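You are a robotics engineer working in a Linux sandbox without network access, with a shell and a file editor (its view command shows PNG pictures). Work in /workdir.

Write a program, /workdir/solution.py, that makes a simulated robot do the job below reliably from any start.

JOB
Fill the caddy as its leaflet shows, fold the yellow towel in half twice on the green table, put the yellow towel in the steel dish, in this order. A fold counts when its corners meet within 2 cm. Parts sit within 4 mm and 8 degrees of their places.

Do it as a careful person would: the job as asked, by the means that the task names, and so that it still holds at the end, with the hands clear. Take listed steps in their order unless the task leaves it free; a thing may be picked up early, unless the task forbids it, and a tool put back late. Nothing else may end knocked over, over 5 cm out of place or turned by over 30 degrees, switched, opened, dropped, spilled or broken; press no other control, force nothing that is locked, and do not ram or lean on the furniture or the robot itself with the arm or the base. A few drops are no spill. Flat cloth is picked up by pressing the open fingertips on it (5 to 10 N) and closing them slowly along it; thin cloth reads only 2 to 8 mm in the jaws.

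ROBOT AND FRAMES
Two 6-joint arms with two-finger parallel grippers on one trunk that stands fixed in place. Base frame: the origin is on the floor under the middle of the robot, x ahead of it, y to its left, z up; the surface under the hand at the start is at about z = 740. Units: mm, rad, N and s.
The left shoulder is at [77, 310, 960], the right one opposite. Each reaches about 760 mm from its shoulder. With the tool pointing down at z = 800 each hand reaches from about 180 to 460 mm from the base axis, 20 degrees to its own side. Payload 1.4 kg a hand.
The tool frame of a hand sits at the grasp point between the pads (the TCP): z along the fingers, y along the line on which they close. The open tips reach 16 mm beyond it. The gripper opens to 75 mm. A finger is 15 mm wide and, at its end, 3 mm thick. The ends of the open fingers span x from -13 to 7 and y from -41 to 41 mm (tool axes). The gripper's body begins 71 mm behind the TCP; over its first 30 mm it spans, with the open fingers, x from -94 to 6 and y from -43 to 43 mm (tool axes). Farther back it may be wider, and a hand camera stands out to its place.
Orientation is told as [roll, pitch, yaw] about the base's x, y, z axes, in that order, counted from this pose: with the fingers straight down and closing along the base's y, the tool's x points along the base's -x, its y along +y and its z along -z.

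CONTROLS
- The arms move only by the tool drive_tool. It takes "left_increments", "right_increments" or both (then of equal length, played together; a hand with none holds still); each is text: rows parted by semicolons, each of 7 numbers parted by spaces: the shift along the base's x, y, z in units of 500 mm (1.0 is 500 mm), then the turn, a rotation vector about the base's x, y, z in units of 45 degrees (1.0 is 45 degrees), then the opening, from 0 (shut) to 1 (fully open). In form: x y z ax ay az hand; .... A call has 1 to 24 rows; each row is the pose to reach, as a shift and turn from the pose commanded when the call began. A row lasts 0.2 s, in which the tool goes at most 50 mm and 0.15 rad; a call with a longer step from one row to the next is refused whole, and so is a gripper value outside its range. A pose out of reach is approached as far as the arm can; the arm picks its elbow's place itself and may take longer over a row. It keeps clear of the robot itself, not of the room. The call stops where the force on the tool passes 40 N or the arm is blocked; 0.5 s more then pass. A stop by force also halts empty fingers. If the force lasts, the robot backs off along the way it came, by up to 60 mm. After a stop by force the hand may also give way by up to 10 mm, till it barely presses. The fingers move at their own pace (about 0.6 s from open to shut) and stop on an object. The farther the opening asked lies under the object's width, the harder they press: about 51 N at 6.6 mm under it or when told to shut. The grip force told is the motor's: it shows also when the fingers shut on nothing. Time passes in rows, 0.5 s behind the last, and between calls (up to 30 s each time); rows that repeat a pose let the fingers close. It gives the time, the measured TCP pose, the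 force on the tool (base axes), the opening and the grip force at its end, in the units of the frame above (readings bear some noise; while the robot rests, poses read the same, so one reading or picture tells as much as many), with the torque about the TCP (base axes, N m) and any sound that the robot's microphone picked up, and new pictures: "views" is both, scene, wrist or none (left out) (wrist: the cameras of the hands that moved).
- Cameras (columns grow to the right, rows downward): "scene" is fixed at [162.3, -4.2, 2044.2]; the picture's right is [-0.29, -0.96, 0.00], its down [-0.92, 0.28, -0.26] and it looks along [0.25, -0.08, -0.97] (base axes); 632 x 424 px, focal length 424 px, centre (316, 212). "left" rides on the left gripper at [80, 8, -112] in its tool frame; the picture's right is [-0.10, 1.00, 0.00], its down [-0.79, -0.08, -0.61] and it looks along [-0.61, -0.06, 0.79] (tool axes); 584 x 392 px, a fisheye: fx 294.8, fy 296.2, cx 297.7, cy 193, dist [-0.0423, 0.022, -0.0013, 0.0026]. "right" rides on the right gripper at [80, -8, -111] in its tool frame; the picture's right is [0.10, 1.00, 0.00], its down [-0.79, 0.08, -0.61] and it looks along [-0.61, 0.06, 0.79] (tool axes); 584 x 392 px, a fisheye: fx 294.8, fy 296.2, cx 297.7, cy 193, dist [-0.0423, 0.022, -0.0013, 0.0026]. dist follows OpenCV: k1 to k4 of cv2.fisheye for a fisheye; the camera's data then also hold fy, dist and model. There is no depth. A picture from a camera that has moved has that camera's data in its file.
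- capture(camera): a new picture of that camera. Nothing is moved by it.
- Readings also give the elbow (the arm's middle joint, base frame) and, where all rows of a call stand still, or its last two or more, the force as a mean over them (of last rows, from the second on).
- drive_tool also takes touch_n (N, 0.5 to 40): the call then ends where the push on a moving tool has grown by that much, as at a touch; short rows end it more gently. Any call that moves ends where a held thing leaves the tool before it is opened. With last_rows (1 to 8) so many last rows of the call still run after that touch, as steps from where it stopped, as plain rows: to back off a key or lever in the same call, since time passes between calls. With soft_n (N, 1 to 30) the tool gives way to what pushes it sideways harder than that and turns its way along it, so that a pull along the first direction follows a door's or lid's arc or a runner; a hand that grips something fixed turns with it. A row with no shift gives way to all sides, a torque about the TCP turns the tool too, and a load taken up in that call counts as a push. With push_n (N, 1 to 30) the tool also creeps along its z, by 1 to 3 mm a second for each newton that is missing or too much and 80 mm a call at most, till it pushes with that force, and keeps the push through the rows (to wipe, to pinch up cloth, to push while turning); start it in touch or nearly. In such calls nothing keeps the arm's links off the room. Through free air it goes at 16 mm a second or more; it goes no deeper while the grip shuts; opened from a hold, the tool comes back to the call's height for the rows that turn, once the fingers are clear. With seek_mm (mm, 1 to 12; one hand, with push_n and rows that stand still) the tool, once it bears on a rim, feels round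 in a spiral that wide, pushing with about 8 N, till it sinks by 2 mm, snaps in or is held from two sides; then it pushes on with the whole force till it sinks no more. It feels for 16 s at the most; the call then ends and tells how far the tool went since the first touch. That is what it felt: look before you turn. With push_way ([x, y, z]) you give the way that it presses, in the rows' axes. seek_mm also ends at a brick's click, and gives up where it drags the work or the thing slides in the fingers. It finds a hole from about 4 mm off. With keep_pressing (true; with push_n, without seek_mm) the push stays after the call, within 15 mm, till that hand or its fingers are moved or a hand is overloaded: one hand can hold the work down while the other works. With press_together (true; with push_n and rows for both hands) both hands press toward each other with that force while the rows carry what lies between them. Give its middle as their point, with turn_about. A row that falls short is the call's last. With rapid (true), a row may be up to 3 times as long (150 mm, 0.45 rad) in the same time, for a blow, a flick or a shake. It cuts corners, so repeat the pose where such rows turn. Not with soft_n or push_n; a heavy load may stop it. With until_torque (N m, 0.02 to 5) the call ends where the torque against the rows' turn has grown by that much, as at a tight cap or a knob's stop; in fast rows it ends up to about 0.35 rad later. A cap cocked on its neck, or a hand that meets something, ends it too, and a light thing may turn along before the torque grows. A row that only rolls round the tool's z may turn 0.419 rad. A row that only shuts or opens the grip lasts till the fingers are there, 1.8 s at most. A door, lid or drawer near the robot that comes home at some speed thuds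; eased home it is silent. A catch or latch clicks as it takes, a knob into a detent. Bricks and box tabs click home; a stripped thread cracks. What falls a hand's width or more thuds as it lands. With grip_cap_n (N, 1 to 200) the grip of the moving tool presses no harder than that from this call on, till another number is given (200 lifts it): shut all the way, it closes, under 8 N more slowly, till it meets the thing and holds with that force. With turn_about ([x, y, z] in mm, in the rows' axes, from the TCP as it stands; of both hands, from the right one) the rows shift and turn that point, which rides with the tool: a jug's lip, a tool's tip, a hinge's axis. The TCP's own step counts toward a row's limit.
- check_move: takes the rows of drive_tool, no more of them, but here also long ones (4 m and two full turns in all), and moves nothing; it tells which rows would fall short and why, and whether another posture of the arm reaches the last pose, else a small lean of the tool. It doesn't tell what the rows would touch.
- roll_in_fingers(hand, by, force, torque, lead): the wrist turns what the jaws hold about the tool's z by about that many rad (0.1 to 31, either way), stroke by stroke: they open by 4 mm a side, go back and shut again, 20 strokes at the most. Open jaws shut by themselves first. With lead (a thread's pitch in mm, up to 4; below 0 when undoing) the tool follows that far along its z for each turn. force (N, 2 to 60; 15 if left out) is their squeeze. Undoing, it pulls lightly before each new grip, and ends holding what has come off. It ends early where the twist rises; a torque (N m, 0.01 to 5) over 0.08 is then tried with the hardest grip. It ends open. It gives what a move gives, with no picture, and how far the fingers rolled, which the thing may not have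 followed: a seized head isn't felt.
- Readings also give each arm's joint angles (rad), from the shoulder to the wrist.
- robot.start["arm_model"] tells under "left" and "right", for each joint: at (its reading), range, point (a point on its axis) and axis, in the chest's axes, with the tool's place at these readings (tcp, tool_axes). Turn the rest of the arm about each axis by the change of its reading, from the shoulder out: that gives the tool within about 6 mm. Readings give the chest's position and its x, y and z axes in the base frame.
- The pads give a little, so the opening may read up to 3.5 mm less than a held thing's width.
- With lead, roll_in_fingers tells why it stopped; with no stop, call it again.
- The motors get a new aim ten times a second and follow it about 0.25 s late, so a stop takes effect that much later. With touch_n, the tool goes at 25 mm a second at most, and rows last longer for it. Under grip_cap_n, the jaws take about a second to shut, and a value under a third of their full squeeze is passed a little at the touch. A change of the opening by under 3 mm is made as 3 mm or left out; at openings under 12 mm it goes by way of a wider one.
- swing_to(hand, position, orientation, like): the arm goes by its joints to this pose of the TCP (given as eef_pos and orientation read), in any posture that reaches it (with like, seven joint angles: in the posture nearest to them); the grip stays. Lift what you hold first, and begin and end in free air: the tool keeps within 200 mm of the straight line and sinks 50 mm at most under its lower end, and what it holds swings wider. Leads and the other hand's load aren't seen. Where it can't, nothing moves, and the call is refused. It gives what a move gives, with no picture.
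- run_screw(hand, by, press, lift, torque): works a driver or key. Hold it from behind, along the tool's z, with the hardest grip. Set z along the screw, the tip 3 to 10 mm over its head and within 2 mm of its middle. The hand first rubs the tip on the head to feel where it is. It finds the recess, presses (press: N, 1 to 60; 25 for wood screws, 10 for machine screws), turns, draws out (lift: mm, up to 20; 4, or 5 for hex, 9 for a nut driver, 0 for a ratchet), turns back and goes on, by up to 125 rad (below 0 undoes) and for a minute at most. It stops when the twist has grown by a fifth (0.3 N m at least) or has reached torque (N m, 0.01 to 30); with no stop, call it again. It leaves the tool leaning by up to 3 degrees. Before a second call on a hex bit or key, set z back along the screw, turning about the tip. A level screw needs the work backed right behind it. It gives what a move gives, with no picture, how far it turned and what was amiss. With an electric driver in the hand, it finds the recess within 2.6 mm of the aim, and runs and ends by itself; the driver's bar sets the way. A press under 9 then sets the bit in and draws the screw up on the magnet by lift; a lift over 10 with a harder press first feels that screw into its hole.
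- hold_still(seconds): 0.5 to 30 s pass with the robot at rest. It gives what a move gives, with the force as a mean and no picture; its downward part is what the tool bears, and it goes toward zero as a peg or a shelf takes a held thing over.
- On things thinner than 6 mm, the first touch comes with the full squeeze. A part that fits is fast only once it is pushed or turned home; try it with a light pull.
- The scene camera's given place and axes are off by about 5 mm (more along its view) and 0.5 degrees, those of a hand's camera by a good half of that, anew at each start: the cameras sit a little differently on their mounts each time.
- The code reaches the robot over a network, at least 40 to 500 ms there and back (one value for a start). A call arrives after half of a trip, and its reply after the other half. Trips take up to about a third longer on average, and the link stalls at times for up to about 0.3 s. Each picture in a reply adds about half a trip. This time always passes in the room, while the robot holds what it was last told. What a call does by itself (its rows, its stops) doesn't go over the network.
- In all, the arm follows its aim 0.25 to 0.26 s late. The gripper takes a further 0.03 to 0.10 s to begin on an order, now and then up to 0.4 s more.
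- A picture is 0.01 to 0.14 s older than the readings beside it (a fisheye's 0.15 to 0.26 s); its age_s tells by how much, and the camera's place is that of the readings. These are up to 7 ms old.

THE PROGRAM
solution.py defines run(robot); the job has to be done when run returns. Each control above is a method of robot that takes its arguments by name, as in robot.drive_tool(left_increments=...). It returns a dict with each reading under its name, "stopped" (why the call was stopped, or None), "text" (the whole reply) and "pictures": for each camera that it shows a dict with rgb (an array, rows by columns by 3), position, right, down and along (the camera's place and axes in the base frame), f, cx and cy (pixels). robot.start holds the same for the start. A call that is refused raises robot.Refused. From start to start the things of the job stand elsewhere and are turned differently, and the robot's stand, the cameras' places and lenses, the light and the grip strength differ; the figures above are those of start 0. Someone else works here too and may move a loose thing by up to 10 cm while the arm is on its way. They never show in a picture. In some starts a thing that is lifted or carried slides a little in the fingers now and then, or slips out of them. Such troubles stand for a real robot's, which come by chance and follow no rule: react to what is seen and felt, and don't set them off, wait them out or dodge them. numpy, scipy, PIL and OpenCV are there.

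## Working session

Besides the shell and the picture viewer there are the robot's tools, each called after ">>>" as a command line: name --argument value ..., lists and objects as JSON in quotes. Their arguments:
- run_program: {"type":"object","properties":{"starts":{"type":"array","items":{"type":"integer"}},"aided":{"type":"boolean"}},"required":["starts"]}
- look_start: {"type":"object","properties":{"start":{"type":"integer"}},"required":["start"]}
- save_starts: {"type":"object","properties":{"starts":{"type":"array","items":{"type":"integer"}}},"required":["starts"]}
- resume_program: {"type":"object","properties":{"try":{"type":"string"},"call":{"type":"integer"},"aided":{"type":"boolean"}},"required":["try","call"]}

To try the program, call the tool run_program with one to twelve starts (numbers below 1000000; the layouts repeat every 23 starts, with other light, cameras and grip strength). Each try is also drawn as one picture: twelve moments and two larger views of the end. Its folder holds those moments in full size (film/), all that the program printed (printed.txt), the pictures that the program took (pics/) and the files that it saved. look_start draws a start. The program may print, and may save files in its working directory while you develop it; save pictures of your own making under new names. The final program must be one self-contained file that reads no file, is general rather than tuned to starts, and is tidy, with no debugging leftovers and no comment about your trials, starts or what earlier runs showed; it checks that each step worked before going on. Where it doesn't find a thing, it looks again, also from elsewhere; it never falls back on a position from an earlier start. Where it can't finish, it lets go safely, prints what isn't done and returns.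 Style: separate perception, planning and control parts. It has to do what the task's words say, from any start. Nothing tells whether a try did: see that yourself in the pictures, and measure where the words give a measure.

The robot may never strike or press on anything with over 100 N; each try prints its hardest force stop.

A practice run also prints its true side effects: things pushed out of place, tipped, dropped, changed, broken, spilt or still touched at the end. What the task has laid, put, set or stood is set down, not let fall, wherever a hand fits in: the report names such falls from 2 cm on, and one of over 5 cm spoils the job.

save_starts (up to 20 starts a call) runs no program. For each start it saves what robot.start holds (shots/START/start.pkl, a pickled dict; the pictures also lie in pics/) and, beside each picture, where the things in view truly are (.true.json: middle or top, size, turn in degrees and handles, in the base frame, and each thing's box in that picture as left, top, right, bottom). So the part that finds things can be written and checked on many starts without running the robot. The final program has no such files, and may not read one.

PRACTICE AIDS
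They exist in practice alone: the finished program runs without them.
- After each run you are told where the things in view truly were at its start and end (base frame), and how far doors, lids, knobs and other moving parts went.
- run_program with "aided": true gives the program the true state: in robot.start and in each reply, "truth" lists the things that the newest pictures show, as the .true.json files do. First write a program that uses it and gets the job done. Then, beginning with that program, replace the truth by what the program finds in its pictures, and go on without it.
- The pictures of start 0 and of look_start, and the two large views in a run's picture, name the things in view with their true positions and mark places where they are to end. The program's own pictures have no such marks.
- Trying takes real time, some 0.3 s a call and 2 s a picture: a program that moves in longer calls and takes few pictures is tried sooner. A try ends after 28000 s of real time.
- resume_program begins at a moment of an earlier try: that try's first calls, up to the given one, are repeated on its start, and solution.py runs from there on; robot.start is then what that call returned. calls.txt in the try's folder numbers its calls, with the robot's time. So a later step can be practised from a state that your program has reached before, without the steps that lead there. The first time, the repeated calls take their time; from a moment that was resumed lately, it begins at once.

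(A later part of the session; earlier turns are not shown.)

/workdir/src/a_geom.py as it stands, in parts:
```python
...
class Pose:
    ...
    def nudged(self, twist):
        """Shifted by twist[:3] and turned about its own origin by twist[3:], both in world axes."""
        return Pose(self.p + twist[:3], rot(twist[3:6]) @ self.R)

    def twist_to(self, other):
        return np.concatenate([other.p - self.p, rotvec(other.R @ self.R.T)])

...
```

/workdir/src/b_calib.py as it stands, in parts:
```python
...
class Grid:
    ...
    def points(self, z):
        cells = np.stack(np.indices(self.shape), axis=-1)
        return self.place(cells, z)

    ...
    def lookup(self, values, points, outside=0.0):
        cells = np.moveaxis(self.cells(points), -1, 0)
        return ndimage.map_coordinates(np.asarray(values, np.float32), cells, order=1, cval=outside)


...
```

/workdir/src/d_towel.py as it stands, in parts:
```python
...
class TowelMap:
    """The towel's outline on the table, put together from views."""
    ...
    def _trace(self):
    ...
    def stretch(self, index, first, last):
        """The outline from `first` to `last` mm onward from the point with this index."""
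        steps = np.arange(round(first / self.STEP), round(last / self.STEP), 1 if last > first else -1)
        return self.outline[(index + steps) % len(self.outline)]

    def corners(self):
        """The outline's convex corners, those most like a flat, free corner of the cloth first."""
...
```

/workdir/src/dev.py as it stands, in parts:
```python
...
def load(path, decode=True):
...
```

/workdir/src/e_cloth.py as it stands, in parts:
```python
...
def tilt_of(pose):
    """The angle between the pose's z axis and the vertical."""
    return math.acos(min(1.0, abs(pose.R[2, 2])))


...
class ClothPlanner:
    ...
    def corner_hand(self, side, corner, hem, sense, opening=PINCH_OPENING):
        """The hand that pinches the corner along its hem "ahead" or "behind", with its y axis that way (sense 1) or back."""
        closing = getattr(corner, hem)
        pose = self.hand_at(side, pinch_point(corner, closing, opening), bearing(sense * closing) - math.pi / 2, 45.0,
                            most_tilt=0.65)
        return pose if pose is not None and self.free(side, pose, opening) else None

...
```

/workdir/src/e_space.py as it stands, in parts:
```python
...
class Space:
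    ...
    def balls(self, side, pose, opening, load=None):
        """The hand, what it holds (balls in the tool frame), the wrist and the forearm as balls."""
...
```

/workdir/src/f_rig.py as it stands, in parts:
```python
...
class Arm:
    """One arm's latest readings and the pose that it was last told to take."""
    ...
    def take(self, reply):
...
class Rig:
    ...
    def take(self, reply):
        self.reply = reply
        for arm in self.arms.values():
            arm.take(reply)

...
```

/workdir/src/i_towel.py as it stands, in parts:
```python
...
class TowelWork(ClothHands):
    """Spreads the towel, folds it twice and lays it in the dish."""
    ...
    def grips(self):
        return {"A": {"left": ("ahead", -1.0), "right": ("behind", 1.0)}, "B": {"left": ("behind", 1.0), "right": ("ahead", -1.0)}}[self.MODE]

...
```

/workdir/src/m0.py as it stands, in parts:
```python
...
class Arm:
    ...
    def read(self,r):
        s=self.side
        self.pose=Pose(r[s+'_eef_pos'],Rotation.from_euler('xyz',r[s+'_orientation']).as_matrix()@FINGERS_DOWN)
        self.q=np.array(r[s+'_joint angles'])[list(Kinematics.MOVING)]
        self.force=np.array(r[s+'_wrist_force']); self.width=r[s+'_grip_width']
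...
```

```bash
cd /workdir && cat src/e_space.py; sed -n 95,175p src/a_geom.py
```

```text
from d_scene import *  # build: drop

# ======================================================================================
# Planning: free space, routes and viewpoints
# ======================================================================================
FULL_OPENING = 75.0
TIP_REACH = 19.0
ROW_STEP, ROW_TURN = 45.0, 0.13


def other(side):
    return SIDES[1 - SIDES.index(side)]


def straight(start, end, step=ROW_STEP, turn=ROW_TURN):
    """Poses along a straight line, at most `step` mm and `turn` rad apart."""
    twist = start.twist_to(end)
    count = max(1, math.ceil(max(np.linalg.norm(twist[:3]) / step, np.linalg.norm(twist[3:]) / turn) - 1e-6))
    return [start.nudged(twist * (k + 1) / count) for k in range(count)]


@functools.lru_cache(maxsize=None)
def hand_balls(side, opening):
    """The hand as balls (x, y, z, radius) in its tool frame."""
    balls = []
    for sign in (1.0, -1.0):
        for z in (TIP_REACH - 2, 8.0, 0.0, -8.0, -16.0, -24.0, -32.0, -42.0, -54.0):
            thick, far = finger_thickness(z), finger_far_edge(z)
            for share in np.linspace(0.0, 1.0, 2 + int((6.0 - far) / 12)):
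                x = 5.0 + share * (far - 4.0)
                balls.append((x, sign * (opening / 2 + 1.0 + thick * (1.0 - 0.6 * share) - 2.0), z, 2.0))
                balls.append((x, sign * (opening / 2 + 2.0), z, 2.0))
    balls += [(x, y, -72.0, 13.0) for x in np.linspace(-88, -5, 6) for y in np.linspace(-38, 38, 6)]
    balls += [(-44.0, 0.0, z, 33.0) for z in (-105.0, -135.0, -165.0)]
    across = 8.0 if side == "left" else -8.0
    balls += [(x, across, -122.0, 7.0) for x in np.linspace(-5, 65, 6)] + [(88.0, across, -121.0, 22.0)]
    return np.array(balls)


def tip_pose(point, axes):
    """The hand with these axes whose fingertips reach down to `point`."""
    tips = axes @ np.array([0.0, 0.0, TIP_REACH])
    lowest = tips[2] - 6.5 * abs(axes[2, 0])
    return Pose(np.asarray(point, float) - (tips[0], tips[1], lowest), axes)


class Space:
    """What the arms must keep clear of, and ways for them that do."""

    def __init__(self, scene):
        self.scene, self.calibration = scene, scene.calibration
        self.kinematics = {side: errors.kinematics for side, errors in self.calibration.errors.items()}
        post = Shape((0, 0), (68, 0, "black"), (68, 300, "black"), (0, 300, "black"))
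        self.body = [PLATE, Block.box(Pose((-60.0, 0.0, 1300.0), np.eye(3)), (60.0, 60.0, 600.0))]
        self.body += [Solid.standing(post, self.kinematics[side].base) for side in SIDES]
        self.arms = {}

    def reaches(self, side, pose, least=0.04):
        kinematics = self.kinematics[side]
        margin = kinematics.margin(pose)
        if margin < least - 0.1 or margin > least + 0.25:
            return margin > least
        return kinematics.margin(self.calibration.reading_for(side, pose)) > least

    def balls(self, side, pose, opening, load=None):
        """The hand, what it holds (balls in the tool frame), the wrist and the forearm as balls."""
        hand = hand_balls(side, round(opening))
        hand = hand if load is None else np.vstack([hand, load])
        kinematics = self.kinematics[side]
        joints = kinematics.chain(kinematics.inverse(pose)[0])[1]
        links = [joints[3] + share * (joints[2] - joints[3]) for share in np.linspace(0.0, 0.8, 5)]
        links += [joints[4], (joints[3] + joints[4]) / 2]
        return np.vstack([np.column_stack([pose.to_world(hand[:, :3]), hand[:, 3]]),
                          np.column_stack([links, np.full(len(links), 38.0)])])

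    def note_arm(self, side, pose, opening):
        self.arms[side] = self.balls(side, pose, opening)

    @staticmethod
    def gap(first, second):
        """The least distance between two sets of balls."""
        return float(np.min(distance.cdist(first[:, :3], second[:, :3]) - first[:, 3:] - second[:, 3]))

    def clearance(self, side, pose, opening, load=None, ignore=()):
        """The least distance from the arm to the things, the robot's body and (unless ignored) the other arm."""
        balls = self.balls(side, pose, opening, load)
        gaps = [min(thing.gap(balls) for thing in self.body)]
        if gaps[0] < 35.0:
            as_read = self.balls(side, self.calibration.reading_for(side, pose), opening)
            gaps.append(min(thing.gap(as_read) for thing in self.body) - 6.0)
        gaps += [thing.gap(balls) for name, thing in self.scene.things.items() if name not in ignore]
        bulky = balls[balls[:, 3] > 5.0]
        gaps.append(np.min(bulky[:, 2] - bulky[:, 3]) - TABLE_Z)
        if other(side) in self.arms and "arm" not in ignore:
            gaps.append(self.gap(balls, self.arms[other(side)]) - 10.0)
        return float(min(gaps))

    def lifted(self, side, pose, z):
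        """The pose at another height, drawn back toward the shoulder as far as reach demands."""
        back = -heading(self.kinematics[side].azimuth(pose.p))
        for retreat in np.arange(0.0, 200.0, 12.0):
            trial = Pose(at_height(pose.p + retreat * back, z), pose.R)
            if self.reaches(side, trial):
                return trial
        return None

    def sweep(self, side, start, end):
        """Poses on the way that the joints take from one pose to another, with the height kept even."""
        kinematics = self.kinematics[side]
        first, last = kinematics.inverse(start)[0], kinematics.inverse(end)[0]
        count = max(len(straight(start, end)), math.ceil(np.abs(last - first)[0] * 550 / ROW_STEP),
                    math.ceil(np.abs(last - first)[3:].max() / ROW_TURN * 0.8))
        poses = []
        for share in np.arange(1, count) / count:
            pose = kinematics.forward(first + share * (last - first))
            level = Pose(at_height(pose.p, start.p[2] + share * (end.p[2] - start.p[2])), pose.R)
            poses.append(level if kinematics.margin(level) > 0.12 else pose)
        return poses + [end]

    def route(self, side, start, goal, opening, load=None, ignore=(), margin=18.0):
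        """True poses that lead from start to goal, as low as the things between them allow; None if none do."""
        ends = [self.clearance(side, pose, opening, load, ignore) for pose in (start, goal)]
        best = (-np.inf, None)
        low, high = sorted((start.p[2], goal.p[2]))
        for z in [None] + [z for z in np.arange(low + 30.0, max(high, 1000.0) + 31.0, 35.0)]:
            first, last = (pose if z is None or pose.p[2] >= z else self.lifted(side, pose, z)
                           for pose in (start, goal))
            if first is None or last is None:
                continue
            way = (straight(start, first) if first is not start else []) + self.sweep(side, first, last)
            way += straight(last, goal) if last is not goal else []
            slack = np.inf
            for before, after in zip([start] + way, way):
                for pose in (before.toward(after, 0.5), after):
                    need = min(margin, *(end - 1.0 + 0.15 * np.linalg.norm((pose.p - place.p)[:2])
                                         for end, place in zip(ends, (start, goal))))
                    slack = min(slack, self.clearance(side, pose, opening, load, ignore) - need)
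                if slack < best[0]:
                    break
            if slack > best[0] and all(self.reaches(side, pose, 0.0) for pose in way):
                best = (slack, way)
            if best[0] >= 0.0:
                break
        return best[1] if best[0] > -0.5 * margin else None

    def viewpoint(self, side, points, heights, near=None, avoid=(), turns=(0.0, 0.5, -0.5, 1.1, -1.1, 1.6, -1.6)):
        """The hand pose whose camera shows most of the points, seen steeply; None if there is none."""
        mount, kinematics = self.calibration.mounts[side], self.kinematics[side]
        middle = points.mean(axis=0)
        azimuth = kinematics.azimuth(middle)
        trials = []
        for turn, tilt, height, aim in itertools.product(turns, (-0.15, 0.0, 0.2, 0.4, 0.6, 0.8), heights,
                                                         (0.15, 0.3, 0.45)):
            axes = rot_z(azimuth) @ rot((0.0, -tilt, 0.0)) @ rot_z(turn) @ FINGERS_DOWN
            sight = axes @ np.array([-math.sin(aim), 0.0, math.cos(aim)])
            eye = middle + sight * height / sight[2]
            pose = Pose(eye - axes @ mount.p, axes)
            if sight[2] > -0.4 or kinematics.margin(pose) < 0.0:
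                continue
            local = (points - eye) @ axes
            ahead, across = np.arctan2(-local[:, 0], local[:, 2]), np.arctan2(local[:, 1], local[:, 2])
            shown = (ahead > 0.05) & (ahead < 0.52) & (np.abs(across) < 0.8)
            steep = (eye - points)[:, 2] / np.linalg.norm(eye - points, axis=1)
            score = np.mean(shown * steep) - 0.02 * abs(turn) - 0.05 * abs(aim - 0.3)
            score -= 0.0 if near is None else 1e-4 * np.linalg.norm(pose.p - near.p)
            score -= sum(0.5 for seen in avoid if np.linalg.norm(seen - eye) < 70.0)
            trials.append((score, pose))
        for score, pose in sorted(trials, key=lambda trial: -trial[0]):
            if self.reaches(side, pose) and self.clearance(side, pose, FULL_OPENING) > 25.0:
                return pose
        return None
    def toward(self, other, share):
        return self.nudged(self.twist_to(other) * share)


class Kinematics:
    """Forward and inverse kinematics of one arm, built from the robot's own arm model."""

    MOVING = (0, 1, 3, 4, 5, 6)
    SQUARE = np.array([0.0, 0.0, math.pi / 2, math.pi / 2, math.pi / 2, 0.0])

    def __init__(self, model, chest):
        pick = list(self.MOVING)
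        self.limits = np.array(model["range"], float)[pick]
        self.zero = np.array(model["at"], float)[pick]
        self.axes = np.array([unit(a) for a in np.array(model["axis"], float)[pick]])
        self.points = np.array(model["point"], float)[pick] + chest
        self.tool = Pose(np.array(model["tcp"]) + chest,
                         Rotation.from_matrix(np.array(model["tool_axes"]).T).as_matrix())
        self.tool, self.points, self.axes = self.chain(self.SQUARE)
        self.axes = np.round(self.axes)
        self.tool.R = FINGERS_DOWN.copy()
        self.zero = self.SQUARE
        self.base = self.points[0]
        self.upper = (self.points[2] - self.points[1])[[0, 2]]
        self.fore = (self.points[3] - self.points[2])[[0, 2]]
        self.drop = self.points[3][2] - self.points[4][2]
        self.wrist_in_tool = self.tool.to_local(at_height(self.points[5], self.points[4][2]))

    def chain(self, q):
        """The tool's pose, with a point on each joint's axis and that axis."""
        R, p = np.eye(3), np.zeros(3)
        points, axes = [], []
        for axis, point, turn in zip(self.axes, self.points, np.asarray(q) - self.zero):
            points.append(R @ point + p)
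            axes.append(R @ axis)
            step = rot(axis * turn)
            p = p + R @ (point - step @ point)
            R = R @ step
        return Pose(R @ self.tool.p + p, R @ self.tool.R), np.array(points), np.array(axes)

    def forward(self, q):
        return self.chain(q)[0]

    def inverse(self, pose):
        """Elbow-up joint angles and their least margin to any limit (negative: out of reach)."""
        wrist = pose.to_world(self.wrist_in_tool)
        azimuth = bearing(wrist - self.base)
        R = rot_z(-azimuth) @ pose.R
        z = R[:, 2]
        side = math.asin(min(1.0, max(-1.0, z[1])))
        pitch = math.atan2(-z[0], -z[2])
        rest = (rot((0.0, pitch, 0.0)) @ rot((side, 0.0, 0.0))).T @ R @ FINGERS_DOWN.T
        roll = math.atan2(rest[1, 0], rest[0, 0])
        out = math.hypot(*(wrist - self.base)[:2]) - (self.points[1][0] - self.base[0])
        u = out + self.drop * math.sin(pitch)
        v = wrist[2] - self.points[1][2] + self.drop * math.cos(pitch)
        a, b, c = math.hypot(*self.upper), math.hypot(*self.fore), math.hypot(u, v)
        stretch = (a + b - 6.0 - c) / 60.0
        c = min(max(c, abs(a - b) + 1.0), a + b - 1e-6)
        inner = math.acos((a * a + c * c - b * b) / (2 * a * c))
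        bend = math.pi - math.acos((a * a + b * b - c * c) / (2 * a * b))
        shoulder = math.atan2(u, v) - inner - math.atan2(*self.upper)
        elbow = bend - (math.atan2(*self.fore) - math.atan2(*self.upper))
        q = self.SQUARE + np.array([azimuth * self.axes[0][2], shoulder, elbow, pitch - shoulder - elbow,
                                    side * self.axes[4][0], roll * self.axes[5][2]])
        return q, min(stretch, float(np.min(q - self.limits[:, 0])), float(np.min(self.limits[:, 1] - q)))

    def margin(self, pose):
        return self.inverse(pose)[1]

    def azimuth(self, point):
        return bearing(np.asarray(point)[:2] - self.base[:2])


class Camera:
    """A pinhole or fisheye camera; the axes of its pose are the picture's right, down and along."""

    def __init__(self, picture, pose=None):
        self.picture = picture
        axes = np.array([picture["right"], picture["down"], picture["along"]], float).T
        self.pose = pose or Pose(picture["position"], Rotation.from_matrix(axes).as_matrix())
```

```bash
cd /workdir && python - <<'E'
import sys; sys.path.insert(0,'src'); import dev, numpy as np
np.set_printoptions(precision=2,suppress=True,linewidth=170)
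for s,n in ((0,262),(2,175),(7,195),(8,265),(21,240)):
    L=dev.load(f'runs/018_start{s}/log.pkl',False)
    r=L[n]; t=r[3]['text']; print(s,r[1],'stopped',r[3]['stopped'],[l for l in t.split('\n') if not l.startswith(('left_','right_','chest','t:'))][:3].__repr__()[:500])
    rows=np.array([x.split() for x in r[2]['right_increments'].split(';')],float); print(L[n-1][3]['right_eef_pos'],'->',np.array(L[n-1][3]['right_eef_pos'])+rows[-1,:3]*500,r[3]['right_eef_pos'],r[3]['t']-L[n-1][3]['t'])
print(L[0][3]['arm_model']['right']['range'])
E
grep -n "has not arrived" -B6 runs/018_start4/dbg.txt | cut -c1-200 | head -30
```

```text
0 drive_tool stopped None ["right joints allow a turn about the tool's z of: [0.0, -0.349]"]
[475.5, -239.5, 863.0] -> [ 430.7  -192.34 1075.6 ] [435.2, -191.8, 1076.8] 2.5
2 drive_tool stopped None ["right joints allow a turn about the tool's z of: [1.396, -2.793]"]
[691.1, -78.2, 785.0] -> [ 211.51  -63.61 1061.2 ] [211.9, -64.9, 1065.3] 3.6000000000000227
7 drive_tool stopped None ['right hand out of reach, approached as far as the arm can: row 10 (row 10: joint 4 at its end (1 is at the shoulder); short by 12.0 mm and 0.017 rad)', "right joints allow a turn about the tool's z of: [1.571, -2.793]"]
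[335.4, 71.1, 824.2] -> [ 292.92 -204.59 1078.27] [299.0, -194.6, 1073.0] 2.6999999999999886
8 drive_tool stopped None ["right joints allow a turn about the tool's z of: [0.698, -0.175]"]
[338.7, 74.5, 822.0] -> [ 358.75 -162.81 1071.45] [361.8, -158.0, 1073.6] 2.6000000000000227
21 drive_tool stopped None ["right joints allow a turn about the tool's z of: [0.873, -3.491]"]
[341.9, 55.5, 814.9] -> [ 302.73 -120.75 1083.33] [307.0, -117.7, 1089.1] 2.5
[[-2.58309, 3.01942], [-1.53589, 2.05949], [0.0, 0.0], [0.03491, 3.05433], [-1.53589, 1.53589], [0.03491, 3.10669], [-2.05949, 2.05949]]
44-61   grip 8.0 0.62 [-0.3 -0.1  0.   0.   0.4 -0. ] True
45-61 hover wax [-1.4  1.2 12.6] True
46-62 enter wax [ 0.7  0.1 -6.5] [ 0.5  0.4 -0.2]
47-63 down wax [ -0.    0.2 -17.7] [ 0.8 -1.   0.8]
48-66 seated wax 0.83 0.81 [-0.5 -0.1 -0.2] 0.37 True
49-66 == oil left 23 125.2
50:67 TROUBLE the left hand has not arrived
```

```bash
cd /workdir && cat > w/aim.py <<'E'
import sys; sys.path.insert(0,'/workdir/src'); import dev, numpy as np
from f_rig import *
np.set_printoptions(precision=1,suppress=True,linewidth=170)
run,side,a,b=sys.argv[1],sys.argv[2],int(sys.argv[3]),int(sys.argv[4])
L=dev.load(f'/workdir/runs/{run}/log.pkl'); arm=Arm(side,L[0][3])
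for n,name,kw,r in L[1:b+1]:
    if name!='drive_tool': continue
    arm.take(r)
    if f'{side}_increments' in kw:
        rows=np.array([x.split() for x in kw[f'{side}_increments'].split(';')],float); row=rows[-1]
        cut=r['stopped'] or 'out of reach' in r['text']
        arm.aim=arm.aim.nudged(np.r_[row[:3]*500,row[3:6]*math.pi/4])
        if n>=a: print(n,len(rows),'read',arm.read.p,'read-aim',arm.aim.twist_to(arm.read)*[1,1,1,57,57,57],'w',round(row[6]*75),arm.width,'f',arm.force,(r['stopped'] or '')[:60],'OOR' if 'out of reach' in r['text'] else '')
        if cut and np.abs(rows[:,:6]).max()>0: arm.aim=arm.read
E
python w/aim.py 018_start2 right 160 175; python w/aim.py 018_start8 right 250 265; python w/aim.py 018_start4 left 60 68
```

```text
160 18 read [507.9  32.4 859. ] read-aim [-1.6  2.   2.3  0.3  0.   0.3] w 40 40.0 f [-2.  -2.  -0.2]  
162 5 read [519.2  28.9 779.1] read-aim [-1.5 -0.   4.3  0.2  0.1  0.6] w 40 40.0 f [-1.  -0.6  0.9]  
163 2 read [520.   28.5 773.9] read-aim [-2.2 -0.4  3.5  0.1  0.1  0.4] w 40 40.0 f [-1.7 -0.5  0.1]  
164 2 read [522.2  30.5 774.8] read-aim [-0.7  1.1  3.6  0.2 -0.1  0.4] w 40 40.0 f [-2.  -2.4  0.9]  
165 7 read [520.3  30.1 767.7] read-aim [15.5 12.2 32.3  3.2 -3.7 -0.1] w 40 40.0 f [-1.  -0.4  6.8]  
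166 6 read [521.5  33.1 767.6] read-aim [16.7 15.2 32.2  3.6 -3.9 -0. ] w 0 7.3 f [1.4 1.1 7.1]  
167 6 read [519.3  29.8 776.9] read-aim [-1.3  1.  -4.9 -0.   0.4 -0.1] w 0 3.8 f [-0.6  0.6 -0.9]  
168 11 read [700.2 -65.6 786.4] read-aim [-2.5  2.9  2.3  0.9  0.2 -0.2] w 0 3.5 f [-8.2 -2.6  0.2]  
169 2 read [701.1 -64.8 785.2] read-aim [-1.7  3.6  5.1  0.9  0.  -0.2] w 0 3.5 f [-3.1 -0.8  0.8]  
170 2 read [704.  -66.9 780.9] read-aim [-0.3  5.1  5.9  1.1 -0.2 -0.2] w 0 3.5 f [-9.9 -3.2  1.2]  
171 2 read [704.7 -67.3 779.4] read-aim [ 1.7  6.2  5.1  1.6 -0.7 -0.1] w 0 3.5 f [2.8 1.1 1.5]  
172 4 read [704.5 -67.4 776.9] read-aim [ 7.4  8.1 20.4  2.  -2.4 -0.1] w 0 3.5 f [-4.  -1.4  2.8]  
173 7 read [707.7 -63.6 783.7] read-aim [10.6 11.9 27.2  3.3 -3.2 -0.4] w 40 8.1 f [-0.7 -0.2  0.1]  OOR
174 5 read [691.1 -78.2 785. ] read-aim [-0.8  2.4 -5.   3.3 -2.9  0.2] w 40 40.2 f [10.1  2.8 -3.4]  
175 14 read [ 211.9  -64.9 1065.3] read-aim [-0.4  1.2 -0.9  2.  -2.8 -1.8] w 75 75.1 f [ 1.   0.1 -0.7]  
250 6 read [ 459.1 -340.7  846.3] read-aim [-1.9  1.7 -2.1 -0.1  0.5 -0.1] w 40 39.7 f [-4.2  0.7 -1.6]  
252 5 read [ 461.1 -339.9  770.4] read-aim [ 2.4 -0.3  3.8  0.  -0.3 -0.4] w 40 39.7 f [ 0.1 -0.1  0.5]  
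253 2 read [ 458.5 -339.7  765.5] read-aim [ 2.1 -0.3  2.6  0.  -0.1 -0.6] w 40 39.7 f [ 0.4 -0.9  0.4]  
254 2 read [ 458.2 -339.9  763.8] read-aim [ 1.6 -0.6 -0.2  0.  -0.1 -0.2] w 40 39.7 f [-2.7  0.5 -1. ]  
255 5 read [ 457.1 -340.2  758.4] read-aim [ 7.5 -4.5 16.4 -1.  -1.2 -0.2] w 40 39.7 f [-2.4  0.1  7.1]  
256 6 read [ 456.9 -340.5  761.7] read-aim [ 7.3 -4.8 19.7 -1.3 -1.1 -0.1] w 0 7.3 f [0.2 0.1 7.3] stopped in row 5 (right hand): the held thing left the tool; 
257 2 read [ 456.9 -340.5  760.4] read-aim [ 7.3 -4.8 18.4 -1.1 -1.4 -0.1] w 0 3.8 f [1.9 0.2 1.2]  
258 4 read [ 462.3 -342.3  785.4] read-aim [ 3.6 -2.7 11.8 -0.6 -0.5  0.1] w 0 3.8 f [-0.2 -1.2 -1.3]  
259 17 read [340.8  74.2 793.1] read-aim [ 6.8 -7.  15.3 -1.2  0.7  0.9] w 0 3.5 f [-0.2 -1.3  0.4]  
260 2 read [340.2  74.6 791. ] read-aim [ 6.2 -6.7 17.2 -1.3  0.8  0.9] w 0 3.5 f [-0.1 -1.7  0.8]  
261 2 read [333.6  80.9 774.1] read-aim [ 5.5 -6.7 18.  -1.5  1.   0.7] w 0 3.5 f [-0.6 -0.7  0.2]  
262 4 read [334.1  81.  769. ] read-aim [ 7.1 -4.4 24.1 -0.8  0.7  0.7] w 0 3.5 f [-1.7 -2.8  3.2]  
263 7 read [337.8  84.5 768.9] read-aim [10.8 -0.9 24.  -0.   0.2 -0.2] w 40 39.7 f [-0.2 -0.8  2.4]  
264 7 read [338.7  74.5 822. ] read-aim [ 4.3 -6.2 11.3 -1.4  1.5 -0.1] w 40 39.7 f [-0.5 -0.3 -1.3]  
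265 10 read [ 361.8 -158.  1073.6] read-aim [ 7.4 -1.4 13.5 -1.3  1.5 -0.4] w 75 74.8 f [-0.4  0.1 -0.1]  
60 11 read [254.7 172.6 835.2] read-aim [-1.1  0.9  0.7 -0.3 -0.2  0.3] w 0 18.0 f [ 1.6 -0.8 -2. ]  
62 19 read [256.7 171.  815.7] read-aim [ 0.7  0.   1.5  0.1 -0.   0.2] w 0 18.0 f [ 0.5  0.4 -0.2]  
63 7 read [255.7 170.9 804.4] read-aim [-0.2  0.1  0.3  0.  -0.1  0. ] w 0 18.0 f [ 0.8 -1.   0.8]  
64 3 read [256.  170.7 804.6] read-aim [ 0.2 -0.3  0.2 -0.   0.  -0. ] w 32 32.0 f [ 0.6  0.1 -0.1]  
65 5 read [254.4 172.1 842.7] read-aim [-1.6  0.5 -2.2  0.2  0.4 -0. ] w 32 32.0 f [-0.7  1.2 -1.8]  
67 14 read [553.4  16.7 839.9] read-aim [-10.5  -0.1 -11.6   1.    1.7  -0.4] w 39 38.9 f [-6.5  3.5 -1.3]  
68 3 read [550.9  16.6 877.3] read-aim [-2.4 -0.8 -2.6 -0.   0.3  0. ] w 39 38.9 f [-5.8  3.3 -1.7]  
```

```bash
cd /workdir && cat w/pics.py; ls runs/018_start5/film | head -20; python w/pics.py 018_start0,018_start5 208 235 5 0.62 left,right
```

```text
import sys,glob; sys.path.insert(0,'/workdir/src'); sys.path.insert(0,'/workdir/w')
import dev,cv2; from mont import mont
# usage: pics.py run[,run..] from to [cols] [scale] [cams]
runs=sys.argv[1].split(','); a,b=int(sys.argv[2]),int(sys.argv[3]); cols=int(sys.argv[4]) if len(sys.argv)>4 else 4; sc=float(sys.argv[5]) if len(sys.argv)>5 else .75
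cams=sys.argv[6] if len(sys.argv)>6 else 'slr'
ims=[];lab=[]
for run in runs:
  for n,name,kw,r in dev.load(f'/workdir/runs/{run}/log.pkl',False):
    if a<=n<=b:
        for c,p in r['pictures'].items():
            if c[0] in cams: ims.append(cv2.imdecode(p['rgb'],1)[...,::-1].copy()); lab.append(f'{run[-7:]} {n}{c[0]}')
mont(ims,cols,'/workdir/w/a.png',scale=sc,labels=lab); print(len(ims))
00_0s.png
01_36s.png
02_61s.png
03_89s.png
04_116s.png
05_153s.png
06_182s.png
07_230s.png
08_288s.png
09_367s.png
10_463s.png
11_559s.png
24
```

View /workdir/w/a.png

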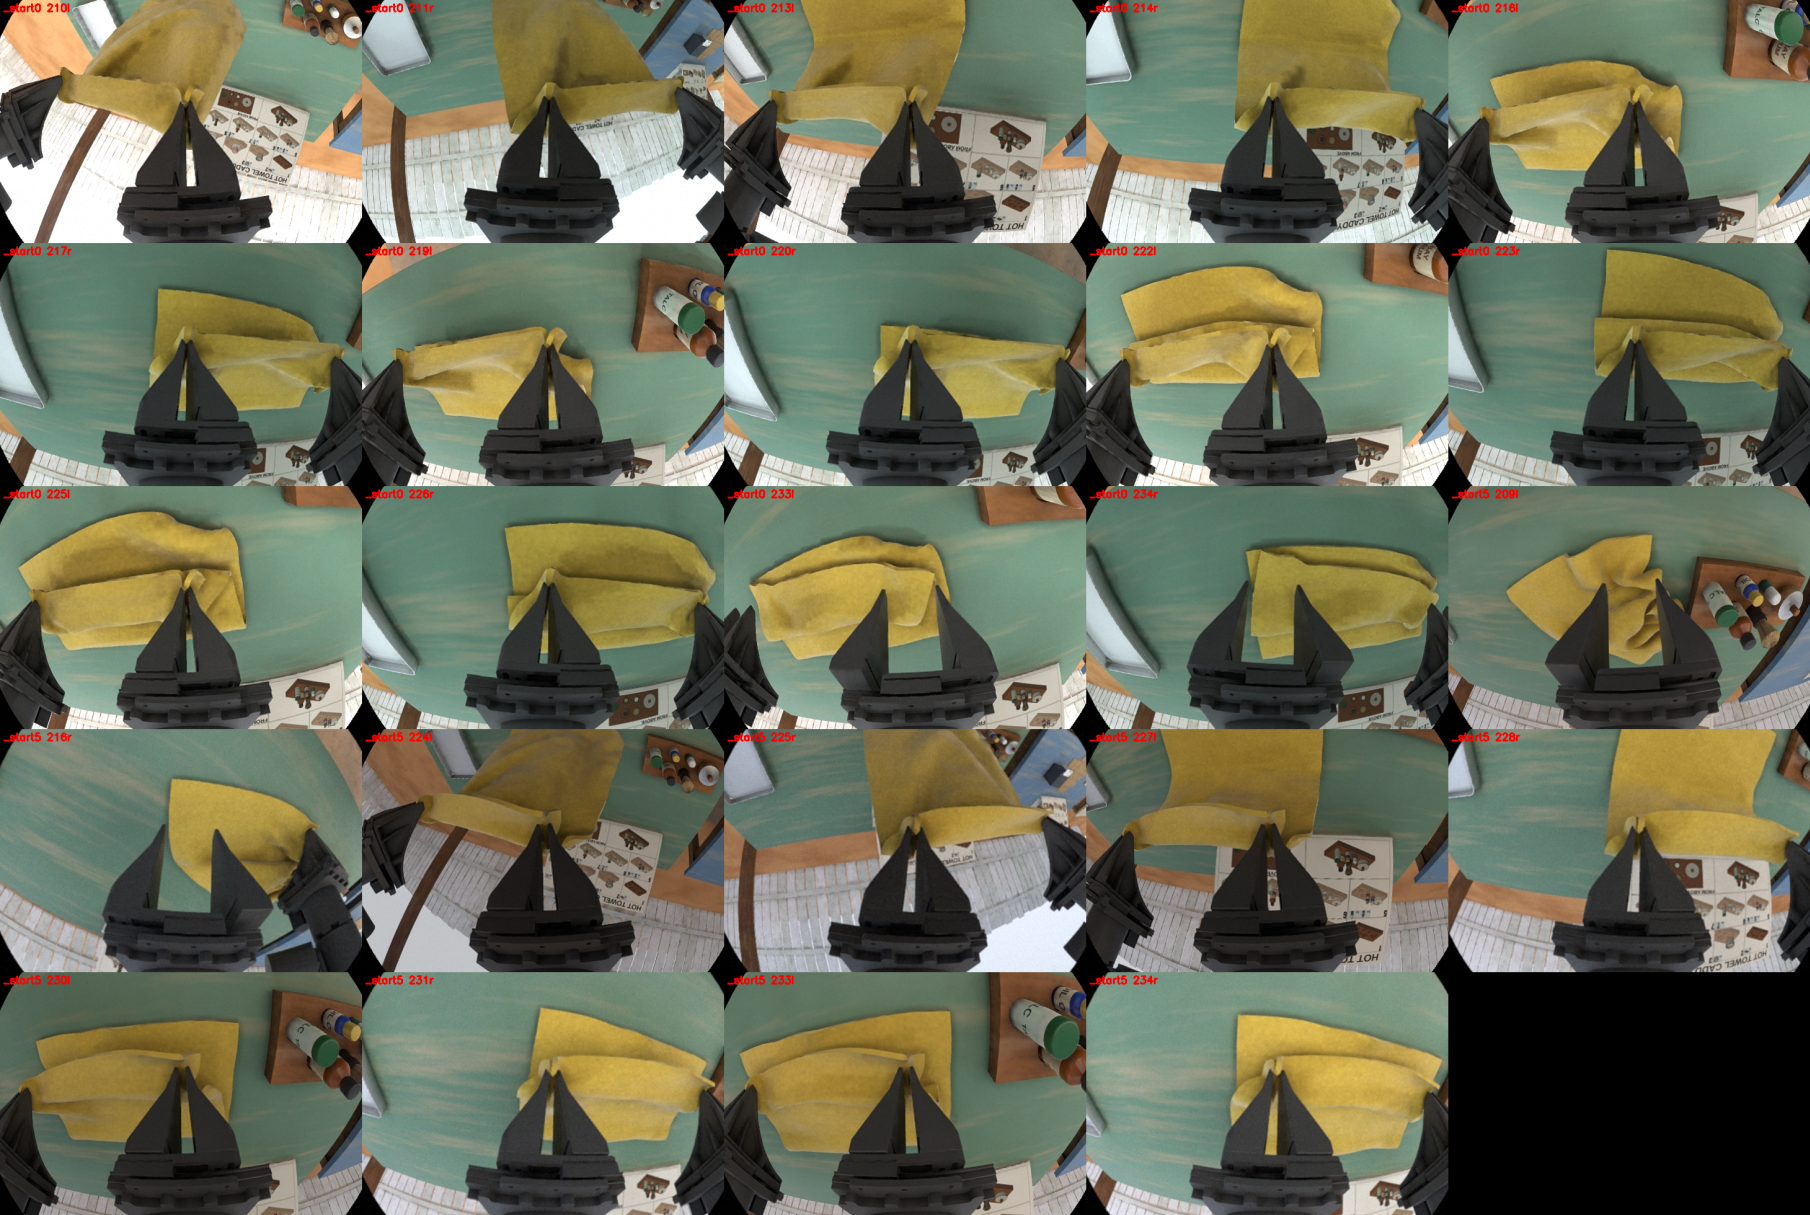

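```bash
cd /workdir
cat > w/h1.py <<'E'
import sys,glob,pickle; sys.path.insert(0,'/workdir/src')
from x2 import *
def loadmap(f):
    g,rgb,q,bare,c=pickle.load(open(f,'rb')); M=TowelMap.__new__(TowelMap); M.grid,M.z,M.rgb,M.quality,M.bare,M.eyes=g,CLOTH_Z,rgb,q,bare,[]; M.points=g.points(CLOTH_Z); M._trace(); return M,c
if __name__=='__main__':
  for run in sorted(glob.glob('/workdir/runs/018*')):
    if not os.path.exists(run+'/state_caddy.pkl'): continue
    op=pickle.load(open(run+'/state_caddy.pkl','rb'))[0]; T=TowelWork(op)
    for f in sorted(glob.glob(run+'/map_*.pkl'))[:5]:
        M,c=loadmap(f)
        for l,r in itertools.permutations([k for k in M.corners() if k.flaw<3],2):
            h=Hem(l,r); span=np.linalg.norm(r.point-l.point); n=(r.index-l.index)%len(M.outline); run_=2.0*n
            ids=[int(np.argmin(np.linalg.norm(c[:,:2]-k.point[:2],axis=1))) if np.linalg.norm(c[:,:2]-k.point[:2],axis=1).min()<16 else -1 for k in (l,r)]
            true=sorted(ids) in ([1,2],[0,3])
            if not(200<span<300 and run_<1.3*span): continue
            pts=M.stretch(l.index,0,run_); dev_=np.abs(np.cross(pts-l.point,h.along)[:,2]).max()
            inw=np.cross(UP,h.along); sh=np.nan_to_num(M.rgb[...,0]); t=M.grid.lookup(sh,np.concatenate([pts[8:-8]+d*inw for d in (8,14,20,26)]))
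            out=f'{run[-7:]} {f[-7:-4]} {"TRUE " if true else "false"} {ids} span {span:.0f} run {run_:.0f} dev {dev_:.0f} tone {t.std()/t.mean():.3f} flaws {l.flaw:.1f} {r.flaw:.1f} cos {min(l.ahead@h.along,-r.behind@h.along):.2f}'
            if true and h.along[1]<-.7:
                T.MODE='B'; hands=[T.planner.corner_hand(s,getattr(h,s),*T.grips()[s]) for s in SIDES]
                out+=f' {l.point[:2]} {r.point[:2]} '+str([x and round(tilt_of(x),2) for x in hands])
                if None not in hands: out+=' gap %.0f'%T.space.gap(*(T.space.balls(s,x,40) for s,x in zip(SIDES,hands)))
            print(out)
E
python w/h1.py
```

```text
_start0 150 false [2, -1] span 227 run 256 dev 38 tone 0.085 flaws 0.6 1.1 cos 0.92
_start0 171 false [2, -1] span 285 run 294 dev 18 tone 0.025 flaws 0.6 2.4 cos 0.94
_start0 171 TRUE  [1, 2] span 272 run 278 dev 8 tone 0.021 flaws 0.8 0.6 cos 0.98
_start0 171 false [-1, -1] span 215 run 270 dev 65 tone 0.185 flaws 2.4 2.4 cos 0.58
_start0 191 TRUE  [1, 2] span 260 run 264 dev 7 tone 0.025 flaws 1.0 1.0 cos 1.00 [335.5  87.5] [ 283.8 -167.6] [0.0, 0.0] gap 16
_start0 191 false [2, -1] span 290 run 306 dev 40 tone 0.040 flaws 1.0 1.9 cos 0.90
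_start0 191 false [-1, 1] span 287 run 330 dev 31 tone 0.152 flaws 2.9 1.0 cos 0.91
_start0 239 false [-1, -1] span 286 run 288 dev 6 tone 0.047 flaws 1.0 1.2 cos 1.00
_start0 239 false [-1, 3] span 285 run 294 dev 25 tone 0.142 flaws 2.2 1.2 cos 0.96
_start1 142 false [-1, -1] span 226 run 264 dev 43 tone 0.089 flaws 1.9 1.9 cos 1.00
_start1 161 false [2, -1] span 262 run 264 dev 13 tone 0.039 flaws 1.2 2.9 cos 0.96
_start1 161 TRUE  [1, 2] span 267 run 276 dev 16 tone 0.071 flaws 2.5 1.2 cos 0.96
_start1 183 TRUE  [1, 2] span 265 run 270 dev 11 tone 0.023 flaws 0.6 1.0 cos 0.99 [327.2  88.8] [ 221.8 -154.3] [0.0, 0.0] gap 17
_start1 202 TRUE  [1, 2] span 253 run 256 dev 4 tone 0.035 flaws 0.8 1.1 cos 1.00 [317.   90.2] [ 219.8 -143.7] [0.0, 0.0] gap 11
_start1 220 TRUE  [1, 2] span 253 run 256 dev 11 tone 0.018 flaws 1.3 1.2 cos 0.97 [308.1  94.9] [ 219.2 -141.8] [0.0, None]
start10 156 TRUE  [1, 2] span 276 run 274 dev 4 tone 0.017 flaws 0.7 0.7 cos 1.00
start10 156 false [2, -1] span 277 run 288 dev 20 tone 0.059 flaws 0.7 2.0 cos 0.94
start10 177 TRUE  [1, 2] span 265 run 272 dev 10 tone 0.020 flaws 0.5 0.8 cos 1.00 [312.1  84.4] [ 262. -176.] [0.0, 0.0] gap 18
start10 177 false [2, 3] span 295 run 338 dev 65 tone 0.119 flaws 0.8 2.6 cos 0.73
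start10 177 false [-1, 1] span 252 run 270 dev 13 tone 0.121 flaws 2.4 0.5 cos 0.95
start10 196 TRUE  [1, 2] span 258 run 260 dev 6 tone 0.027 flaws 0.8 0.9 cos 1.00 [312.4  90.3] [ 248.9 -159.4] [0.0, 0.0] gap 10
start10 196 false [-1, 1] span 252 run 262 dev 12 tone 0.081 flaws 2.8 0.8 cos 0.95
start10 214 TRUE  [1, 2] span 265 run 268 dev 7 tone 0.030 flaws 1.0 0.9 cos 1.00 [317.3 100. ] [ 246. -155.] [0.0, 0.0] gap 18
start10 214 false [-1, 1] span 249 run 262 dev 9 tone 0.091 flaws 2.8 1.0 cos 0.96
_start2 139 false [2, -1] span 262 run 272 dev 34 tone 0.046 flaws 0.7 1.0 cos 0.92
_start2 159 false [2, -1] span 283 run 300 dev 47 tone 0.079 flaws 1.0 0.9 cos 0.85
start21 168 false [2, 3] span 220 run 244 dev 48 tone 0.076 flaws 1.1 2.3 cos 0.87
start21 168 false [2, -1] span 275 run 350 dev 83 tone 0.066 flaws 1.1 2.6 cos 0.64
start21 168 false [-1, -1] span 249 run 320 dev 83 tone 0.095 flaws 2.9 2.4 cos 0.59
start21 168 false [-1, -1] span 217 run 234 dev 50 tone 0.064 flaws 2.9 2.6 cos 0.92
start21 186 false [3, -1] span 227 run 274 dev 68 tone 0.075 flaws 0.4 1.6 cos 0.66
start21 186 TRUE  [1, 2] span 232 run 230 dev 4 tone 0.031 flaws 0.6 0.6 cos 1.00
start21 186 false [-1, 1] span 279 run 328 dev 56 tone 0.119 flaws 2.1 0.6 cos 0.93
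start21 204 TRUE  [1, 2] span 279 run 282 dev 16 tone 0.012 flaws 0.7 0.7 cos 0.98
start21 204 false [3, -1] span 250 run 274 dev 48 tone 0.070 flaws 1.0 1.5 cos 0.93
start21 204 false [-1, 1] span 253 run 262 dev 27 tone 0.102 flaws 1.5 0.7 cos 0.80
start21 223 TRUE  [1, 2] span 279 run 282 dev 15 tone 0.016 flaws 0.5 0.6 cos 0.98
start21 223 false [3, -1] span 240 run 262 dev 41 tone 0.072 flaws 0.7 1.9 cos 0.93
start21 223 false [-1, 1] span 267 run 274 dev 22 tone 0.110 flaws 1.9 0.5 cos 0.89
_start4 173 false [2, -1] span 298 run 372 dev 83 tone 0.096 flaws 1.9 2.0 cos 0.61
_start4 173 false [2, -1] span 254 run 278 dev 44 tone 0.106 flaws 1.9 3.0 cos 0.87
_start4 196 false [-1, 3] span 250 run 298 dev 49 tone 0.167 flaws 1.6 2.0 cos 0.97
_start4 235 false [1, -1] span 232 run 252 dev 31 tone 0.073 flaws 0.8 2.4 cos 0.76
_start4 235 false [-1, -1] span 281 run 318 dev 53 tone 0.081 flaws 2.4 2.6 cos 0.86
_start4 235 false [-1, 1] span 276 run 290 dev 14 tone 0.114 flaws 2.5 0.8 cos 0.94
_start5 183 TRUE  [1, 2] span 257 run 262 dev 13 tone 0.052 flaws 1.2 1.4 cos 0.95
_start5 206 false [2, -1] span 297 run 342 dev 53 tone 0.059 flaws 0.8 1.1 cos 0.86
_start5 206 TRUE  [1, 2] span 258 run 266 dev 15 tone 0.069 flaws 1.2 0.8 cos 0.98 [289.4  68.6] [ 368.2 -177.3] [0.0, 0.0] gap 2
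_start5 246 false [-1, -1] span 288 run 288 dev 5 tone 0.024 flaws 0.4 0.8 cos 1.00
_start5 246 TRUE  [0, 3] span 279 run 282 dev 5 tone 0.097 flaws 0.9 1.1 cos 1.00 [353.3  95.2] [ 330.3 -183. ] [0.0, 0.0] gap 39
_start5 246 false [3, -1] span 200 run 200 dev 5 tone 0.029 flaws 1.1 0.4 cos 1.00
_start7 179 false [2, -1] span 269 run 286 dev 40 tone 0.056 flaws 0.7 2.9 cos 0.88
_start8 178 false [2, -1] span 262 run 302 dev 61 tone 0.064 flaws 1.4 2.0 cos 0.85
_start8 178 false [-1, -1] span 227 run 266 dev 56 tone 0.049 flaws 1.8 2.5 cos 0.88
_start8 230 TRUE  [1, 2] span 267 run 344 dev 31 tone 0.218 flaws 2.4 1.3 cos 0.97
_start8 249 TRUE  [1, 2] span 252 run 248 dev 9 tone 0.050 flaws 0.6 1.9 cos 0.98
_start8 249 false [1, -1] span 271 run 284 dev 25 tone 0.048 flaws 0.6 2.5 cos 0.74
_start8 249 false [2, 3] span 216 run 254 dev 45 tone 0.081 flaws 1.9 1.9 cos 0.85
_start9 155 false [2, -1] span 209 run 224 dev 26 tone 0.080 flaws 1.2 2.7 cos 0.97
_start9 175 false [1, -1] span 274 run 278 dev 3 tone 0.020 flaws 0.5 0.7 cos 1.00
_start9 175 false [-1, -1] span 283 run 284 dev 14 tone 0.027 flaws 0.7 2.4 cos 0.96
_start9 175 false [-1, 0] span 232 run 280 dev 42 tone 0.121 flaws 2.4 1.3 cos 0.92
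_start9 197 false [2, -1] span 274 run 304 dev 59 tone 0.052 flaws 1.1 2.2 cos 0.84
_start9 197 TRUE  [1, 2] span 254 run 260 dev 9 tone 0.054 flaws 1.8 1.1 cos 1.00 [312.   77.4] [ 266.8 -172.7] [0.0, 0.0] gap 5
_start9 217 false [2, -1] span 278 run 304 dev 58 tone 0.044 flaws 0.5 2.1 cos 0.87
_start9 217 TRUE  [1, 2] span 253 run 260 dev 7 tone 0.062 flaws 1.3 0.5 cos 0.99 [309.5  78. ] [ 264.5 -171.3] [0.0, 0.0] gap 10
_start9 217 false [-1, 1] span 206 run 240 dev 43 tone 0.121 flaws 1.9 1.3 cos 0.99
_start9 237 false [2, -1] span 275 run 300 dev 57 tone 0.053 flaws 0.5 2.1 cos 0.88
_start9 237 TRUE  [1, 2] span 252 run 258 dev 5 tone 0.055 flaws 1.3 0.5 cos 0.99 [309.3  80.9] [ 264.8 -167.7] [0.0, 0.0] gap 11
_start9 237 false [-1, 1] span 210 run 248 dev 45 tone 0.111 flaws 1.8 1.3 cos 0.97
_start9 237 false [-1, -1] span 265 run 308 dev 57 tone 0.071 flaws 2.1 2.9 cos 0.79
```

```bash
cd /workdir && sed -n '/== oil/,$p' runs/018_start3/dbg.txt | cut -c1-170 | head -40; echo; sed -n '/== oil/,/== talc/p' runs/018_start8/dbg.txt | cut -c1-170 | grep -v grip; echo; grep -h "push" runs/018_start{4,0,9}/dbg.txt | cut -c1-200; head -5 runs/018_start6/dbg.txt; grep -B12 -A6 "slipped" runs/018_start7/dbg.txt | cut -c1-170
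```

```text
82 == oil right 7 165.8
85 sight oil 0.77 [338.1 -89.2 740.1] [339.1 -92.7 740. ] True
88 gripped oil 21.5 [-0.2 -0.9 -0.2]
89   grip 1.0 0.7 [ 0.   0.2 -0.1  0.   0.1 -0. ] True
89   grip 3.0 0.71 [ 0.3  0.2 -0.8  0.   0.5 -0. ] True
89   grip 8.0 0.7 [ 0.5  0.2 -1.2  0.1  0.7 -0. ] True
89 place oil 0.0 34.8 16.8
91   grip 1.0 0.31 [ 0.4 -0.  -0.3 -0.  -0.1 -0. ] None
91   grip 3.0 0.31 [ 0.7 -0.  -0.7  0.  -0.  -0. ] None
91   grip 8.0 0.3 [ 0.5 -0.  -0.9  0.   0.4  0. ] None
91 hover oil [-0.2  0.  14.3] None
91 TROUBLE the oil is not over its seat
94 place oil 0.0 34.8 16.8
96   grip 1.0 0.31 [ 0.3  0.  -0.2 -0.  -0.1 -0. ] None
96   grip 3.0 0.31 [ 0.5  0.  -0.5  0.  -0.  -0. ] None
96   grip 8.0 0.3 [ 0.5  0.1 -0.6  0.   0.1  0. ] None
96 hover oil [ 0.1  2.8 14.2] None
96 TROUBLE the oil is not over its seat
99 place oil 0.0 34.8 16.8
101   grip 1.0 0.33 [ 0.1 -0.1 -0.1  0.   0.  -0. ] None
101   grip 3.0 0.33 [-0.1 -0.1 -0.3  0.   0.4 -0. ] None
101   grip 8.0 0.31 [-0.3 -0.  -0.4  0.   0.8 -0. ] None
101 hover oil [-0.7  2.  15.9] None
101 TROUBLE the oil is not over its seat
104 place oil 0.0 34.8 16.8
106   grip 1.0 0.33 [ 0.1  0.1 -0.1  0.   0.1 -0. ] None
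106   grip 3.0 0.32 [-0.   0.1 -0.3  0.   0.5 -0. ] None
106   grip 8.0 0.31 [-0.3  0.1 -0.5  0.   0.9 -0. ] None
106 hover oil [-0.7 -0.5 14.8] None
106 TROUBLE the oil is not over its seat
109 place oil 0.0 34.8 16.79
111   grip 1.0 0.34 [ 0.   0.  -0.1 -0.   0.1 -0. ] None
111   grip 3.0 0.33 [-0.2  0.1 -0.2 -0.   0.4 -0. ] None
111   grip 8.0 0.33 [-0.3  0.1 -0.3 -0.   0.7 -0. ] None
111 hover oil [ 1.2 -0.1 12.5] None
111 TROUBLE the oil is not over its seat
114 place oil 0.0 34.8 16.79
116   grip 1.0 0.33 [-0.  -0.  -0.   0.   0.1 -0. ] None
116   grip 3.0 0.32 [-0.2  0.  -0.1  0.   0.3 -0. ] None
116   grip 8.0 0.31 [-0.4  0.  -0.2  0.   0.5 -0. ] None

89 == oil left 7 162.8
91 sight oil 0.71 [533.  147.8 740.1] [534.7 146.5 740. ] True
94 place oil 0.0 34.8 17.41
96 hover oil [-0.3 -1.8 13.3] True
97 enter oil [-0.6  0.5 -2. ] [-2.1  1.2  8.9]
99 hover oil [-1.8  1.3  9.4] None
99 TROUBLE the oil is not over its seat
102 place oil 0.0 34.8 17.42
104 hover oil [-1.   2.2  8.8] None
104 TROUBLE the oil is not over its seat
107 place oil 0.0 34.8 17.42
109 hover oil [ 4.1 -2.4 16.2] True
110 enter oil [ 0.6  0.1 -1.6] [-1.2  1.3 10.2]
112 hover oil [-2.2  1.4 10.5] None
112 TROUBLE the oil is not over its seat
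115 place oil 0.0 34.8 17.41
117 hover oil [-0.3 -1.5 12.2] True
118 enter oil [ 1.4 -0.4 -6.5] [ 0.8 -1.3  0.7]
119 down oil [  1.5   0.  -17.1] [ 0.2 -0.9  1.8]
122 seated oil 0.72 0.71 [-0.  -0.2  0.3] 0.13 True
122 == talc left 7 218.0

130 push left [273.9  55.4 770. ] [272.5 137.  770. ] None [ 0.  -0.3  0. ]
136 pushed [274.9 237.6 757. ] [277.7 235.5  -1.6]
138 push left [277.6 106.5 770. ] [277.7 137.  770. ] None [ 0.1 -0.1  0. ]
144 pushed [276.6 238.9 757.5] [278.2 236.5  -1.6]
146 push left [278.3 107.5 770. ] [278.2 137.  770. ] None [ 0. -0.  0.]
152 pushed [277.  239.7 758.8] [278.4 237.4  -1.6]
154 push left [278.7 108.4 770. ] [278.4 137.  770. ] None [ 0. -0.  0.]
160 pushed [277.2 240.3 758.8] [278.6 237.7  -1.6]
162 push left [278.8 108.7 770. ] [278.6 137.  770. ] None [ 0. -0.  0.]
168 pushed [276.6 240.2 758.2] [278.6 238.   -1.6]
131 push left [322.7  23.  770. ] [335.4 137.  770. ] None [ 0.  -0.1  0. ]
137 pushed [339.8 240.  757.8] [340.  239.   -1.6]
139 push left [336.4 110.  770. ] [340. 137. 770.] None [-0.1  0.   0. ]
145 pushed [338.  240.7 758.4] [344.5 239.3  -1.6]
130 push left [244.2  60.9 770. ] [262.6 138.7 770. ] None [0. 0. 0.]
136 pushed [254.9 237.9 757.1] [257.2 237.   -1.6]
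138 push left [256.8 108.  770. ] [257.2 137.  770. ] None [0. 0. 0.]
144 pushed [258.9 240.9 758.9] [257.6 238.9  -1.6]
146 push left [256.5 110.  770. ] [257.6 137.  770. ] None [0. 0. 0.]
152 pushed [257.2 243.1 760. ] [258.1 240.9  -1.6]
15 lost {'brush'} mode B V 4
49 TROUBLE the brush cannot be found
83 TROUBLE the brush cannot be found
117 TROUBLE the brush cannot be found
151 TROUBLE the brush cannot be found
15 lost set() mode B V 1
15 == bowl left 7 13.9
18 sight bowl 0.75 [333.4 272.1 740.6] [332.8 271.8 740. ] True
20 gripped bowl 56.0 [-0.9  0.8  0.8]
21   grip 1.0 0.51 [ 0.7 -0.3  0.1 -0.  -0.4 -0. ] True
21   grip 3.0 0.5 [ 0.3 -0.2  0.4 -0.  -0.1 -0. ] True
21   grip 8.0 0.52 [-0.3 -0.2  0.8 -0.   0.2  0. ] True
21 place bowl 0.0 69.66 18.0
22 TROUBLE the bowl has slipped out of the fingers
25 == bowl right 40 43.0
29 sight bowl 0.9 [329.  276.5 741.2] [329.  275.5 740. ] None
31 gripped bowl 56.0 [ 0.5 -0.4 -2.7]
32   grip 1.0 0.63 [ 1.7  0.   0.4 -0.   0.1 -0. ] None
32   grip 3.0 0.7 [ 1.8  0.1  0.5 -0.   0.4 -0. ] None
32   grip 8.0 0.61 [ 1.4 -0.   0.6  0.   0.3 -0. ] None
```

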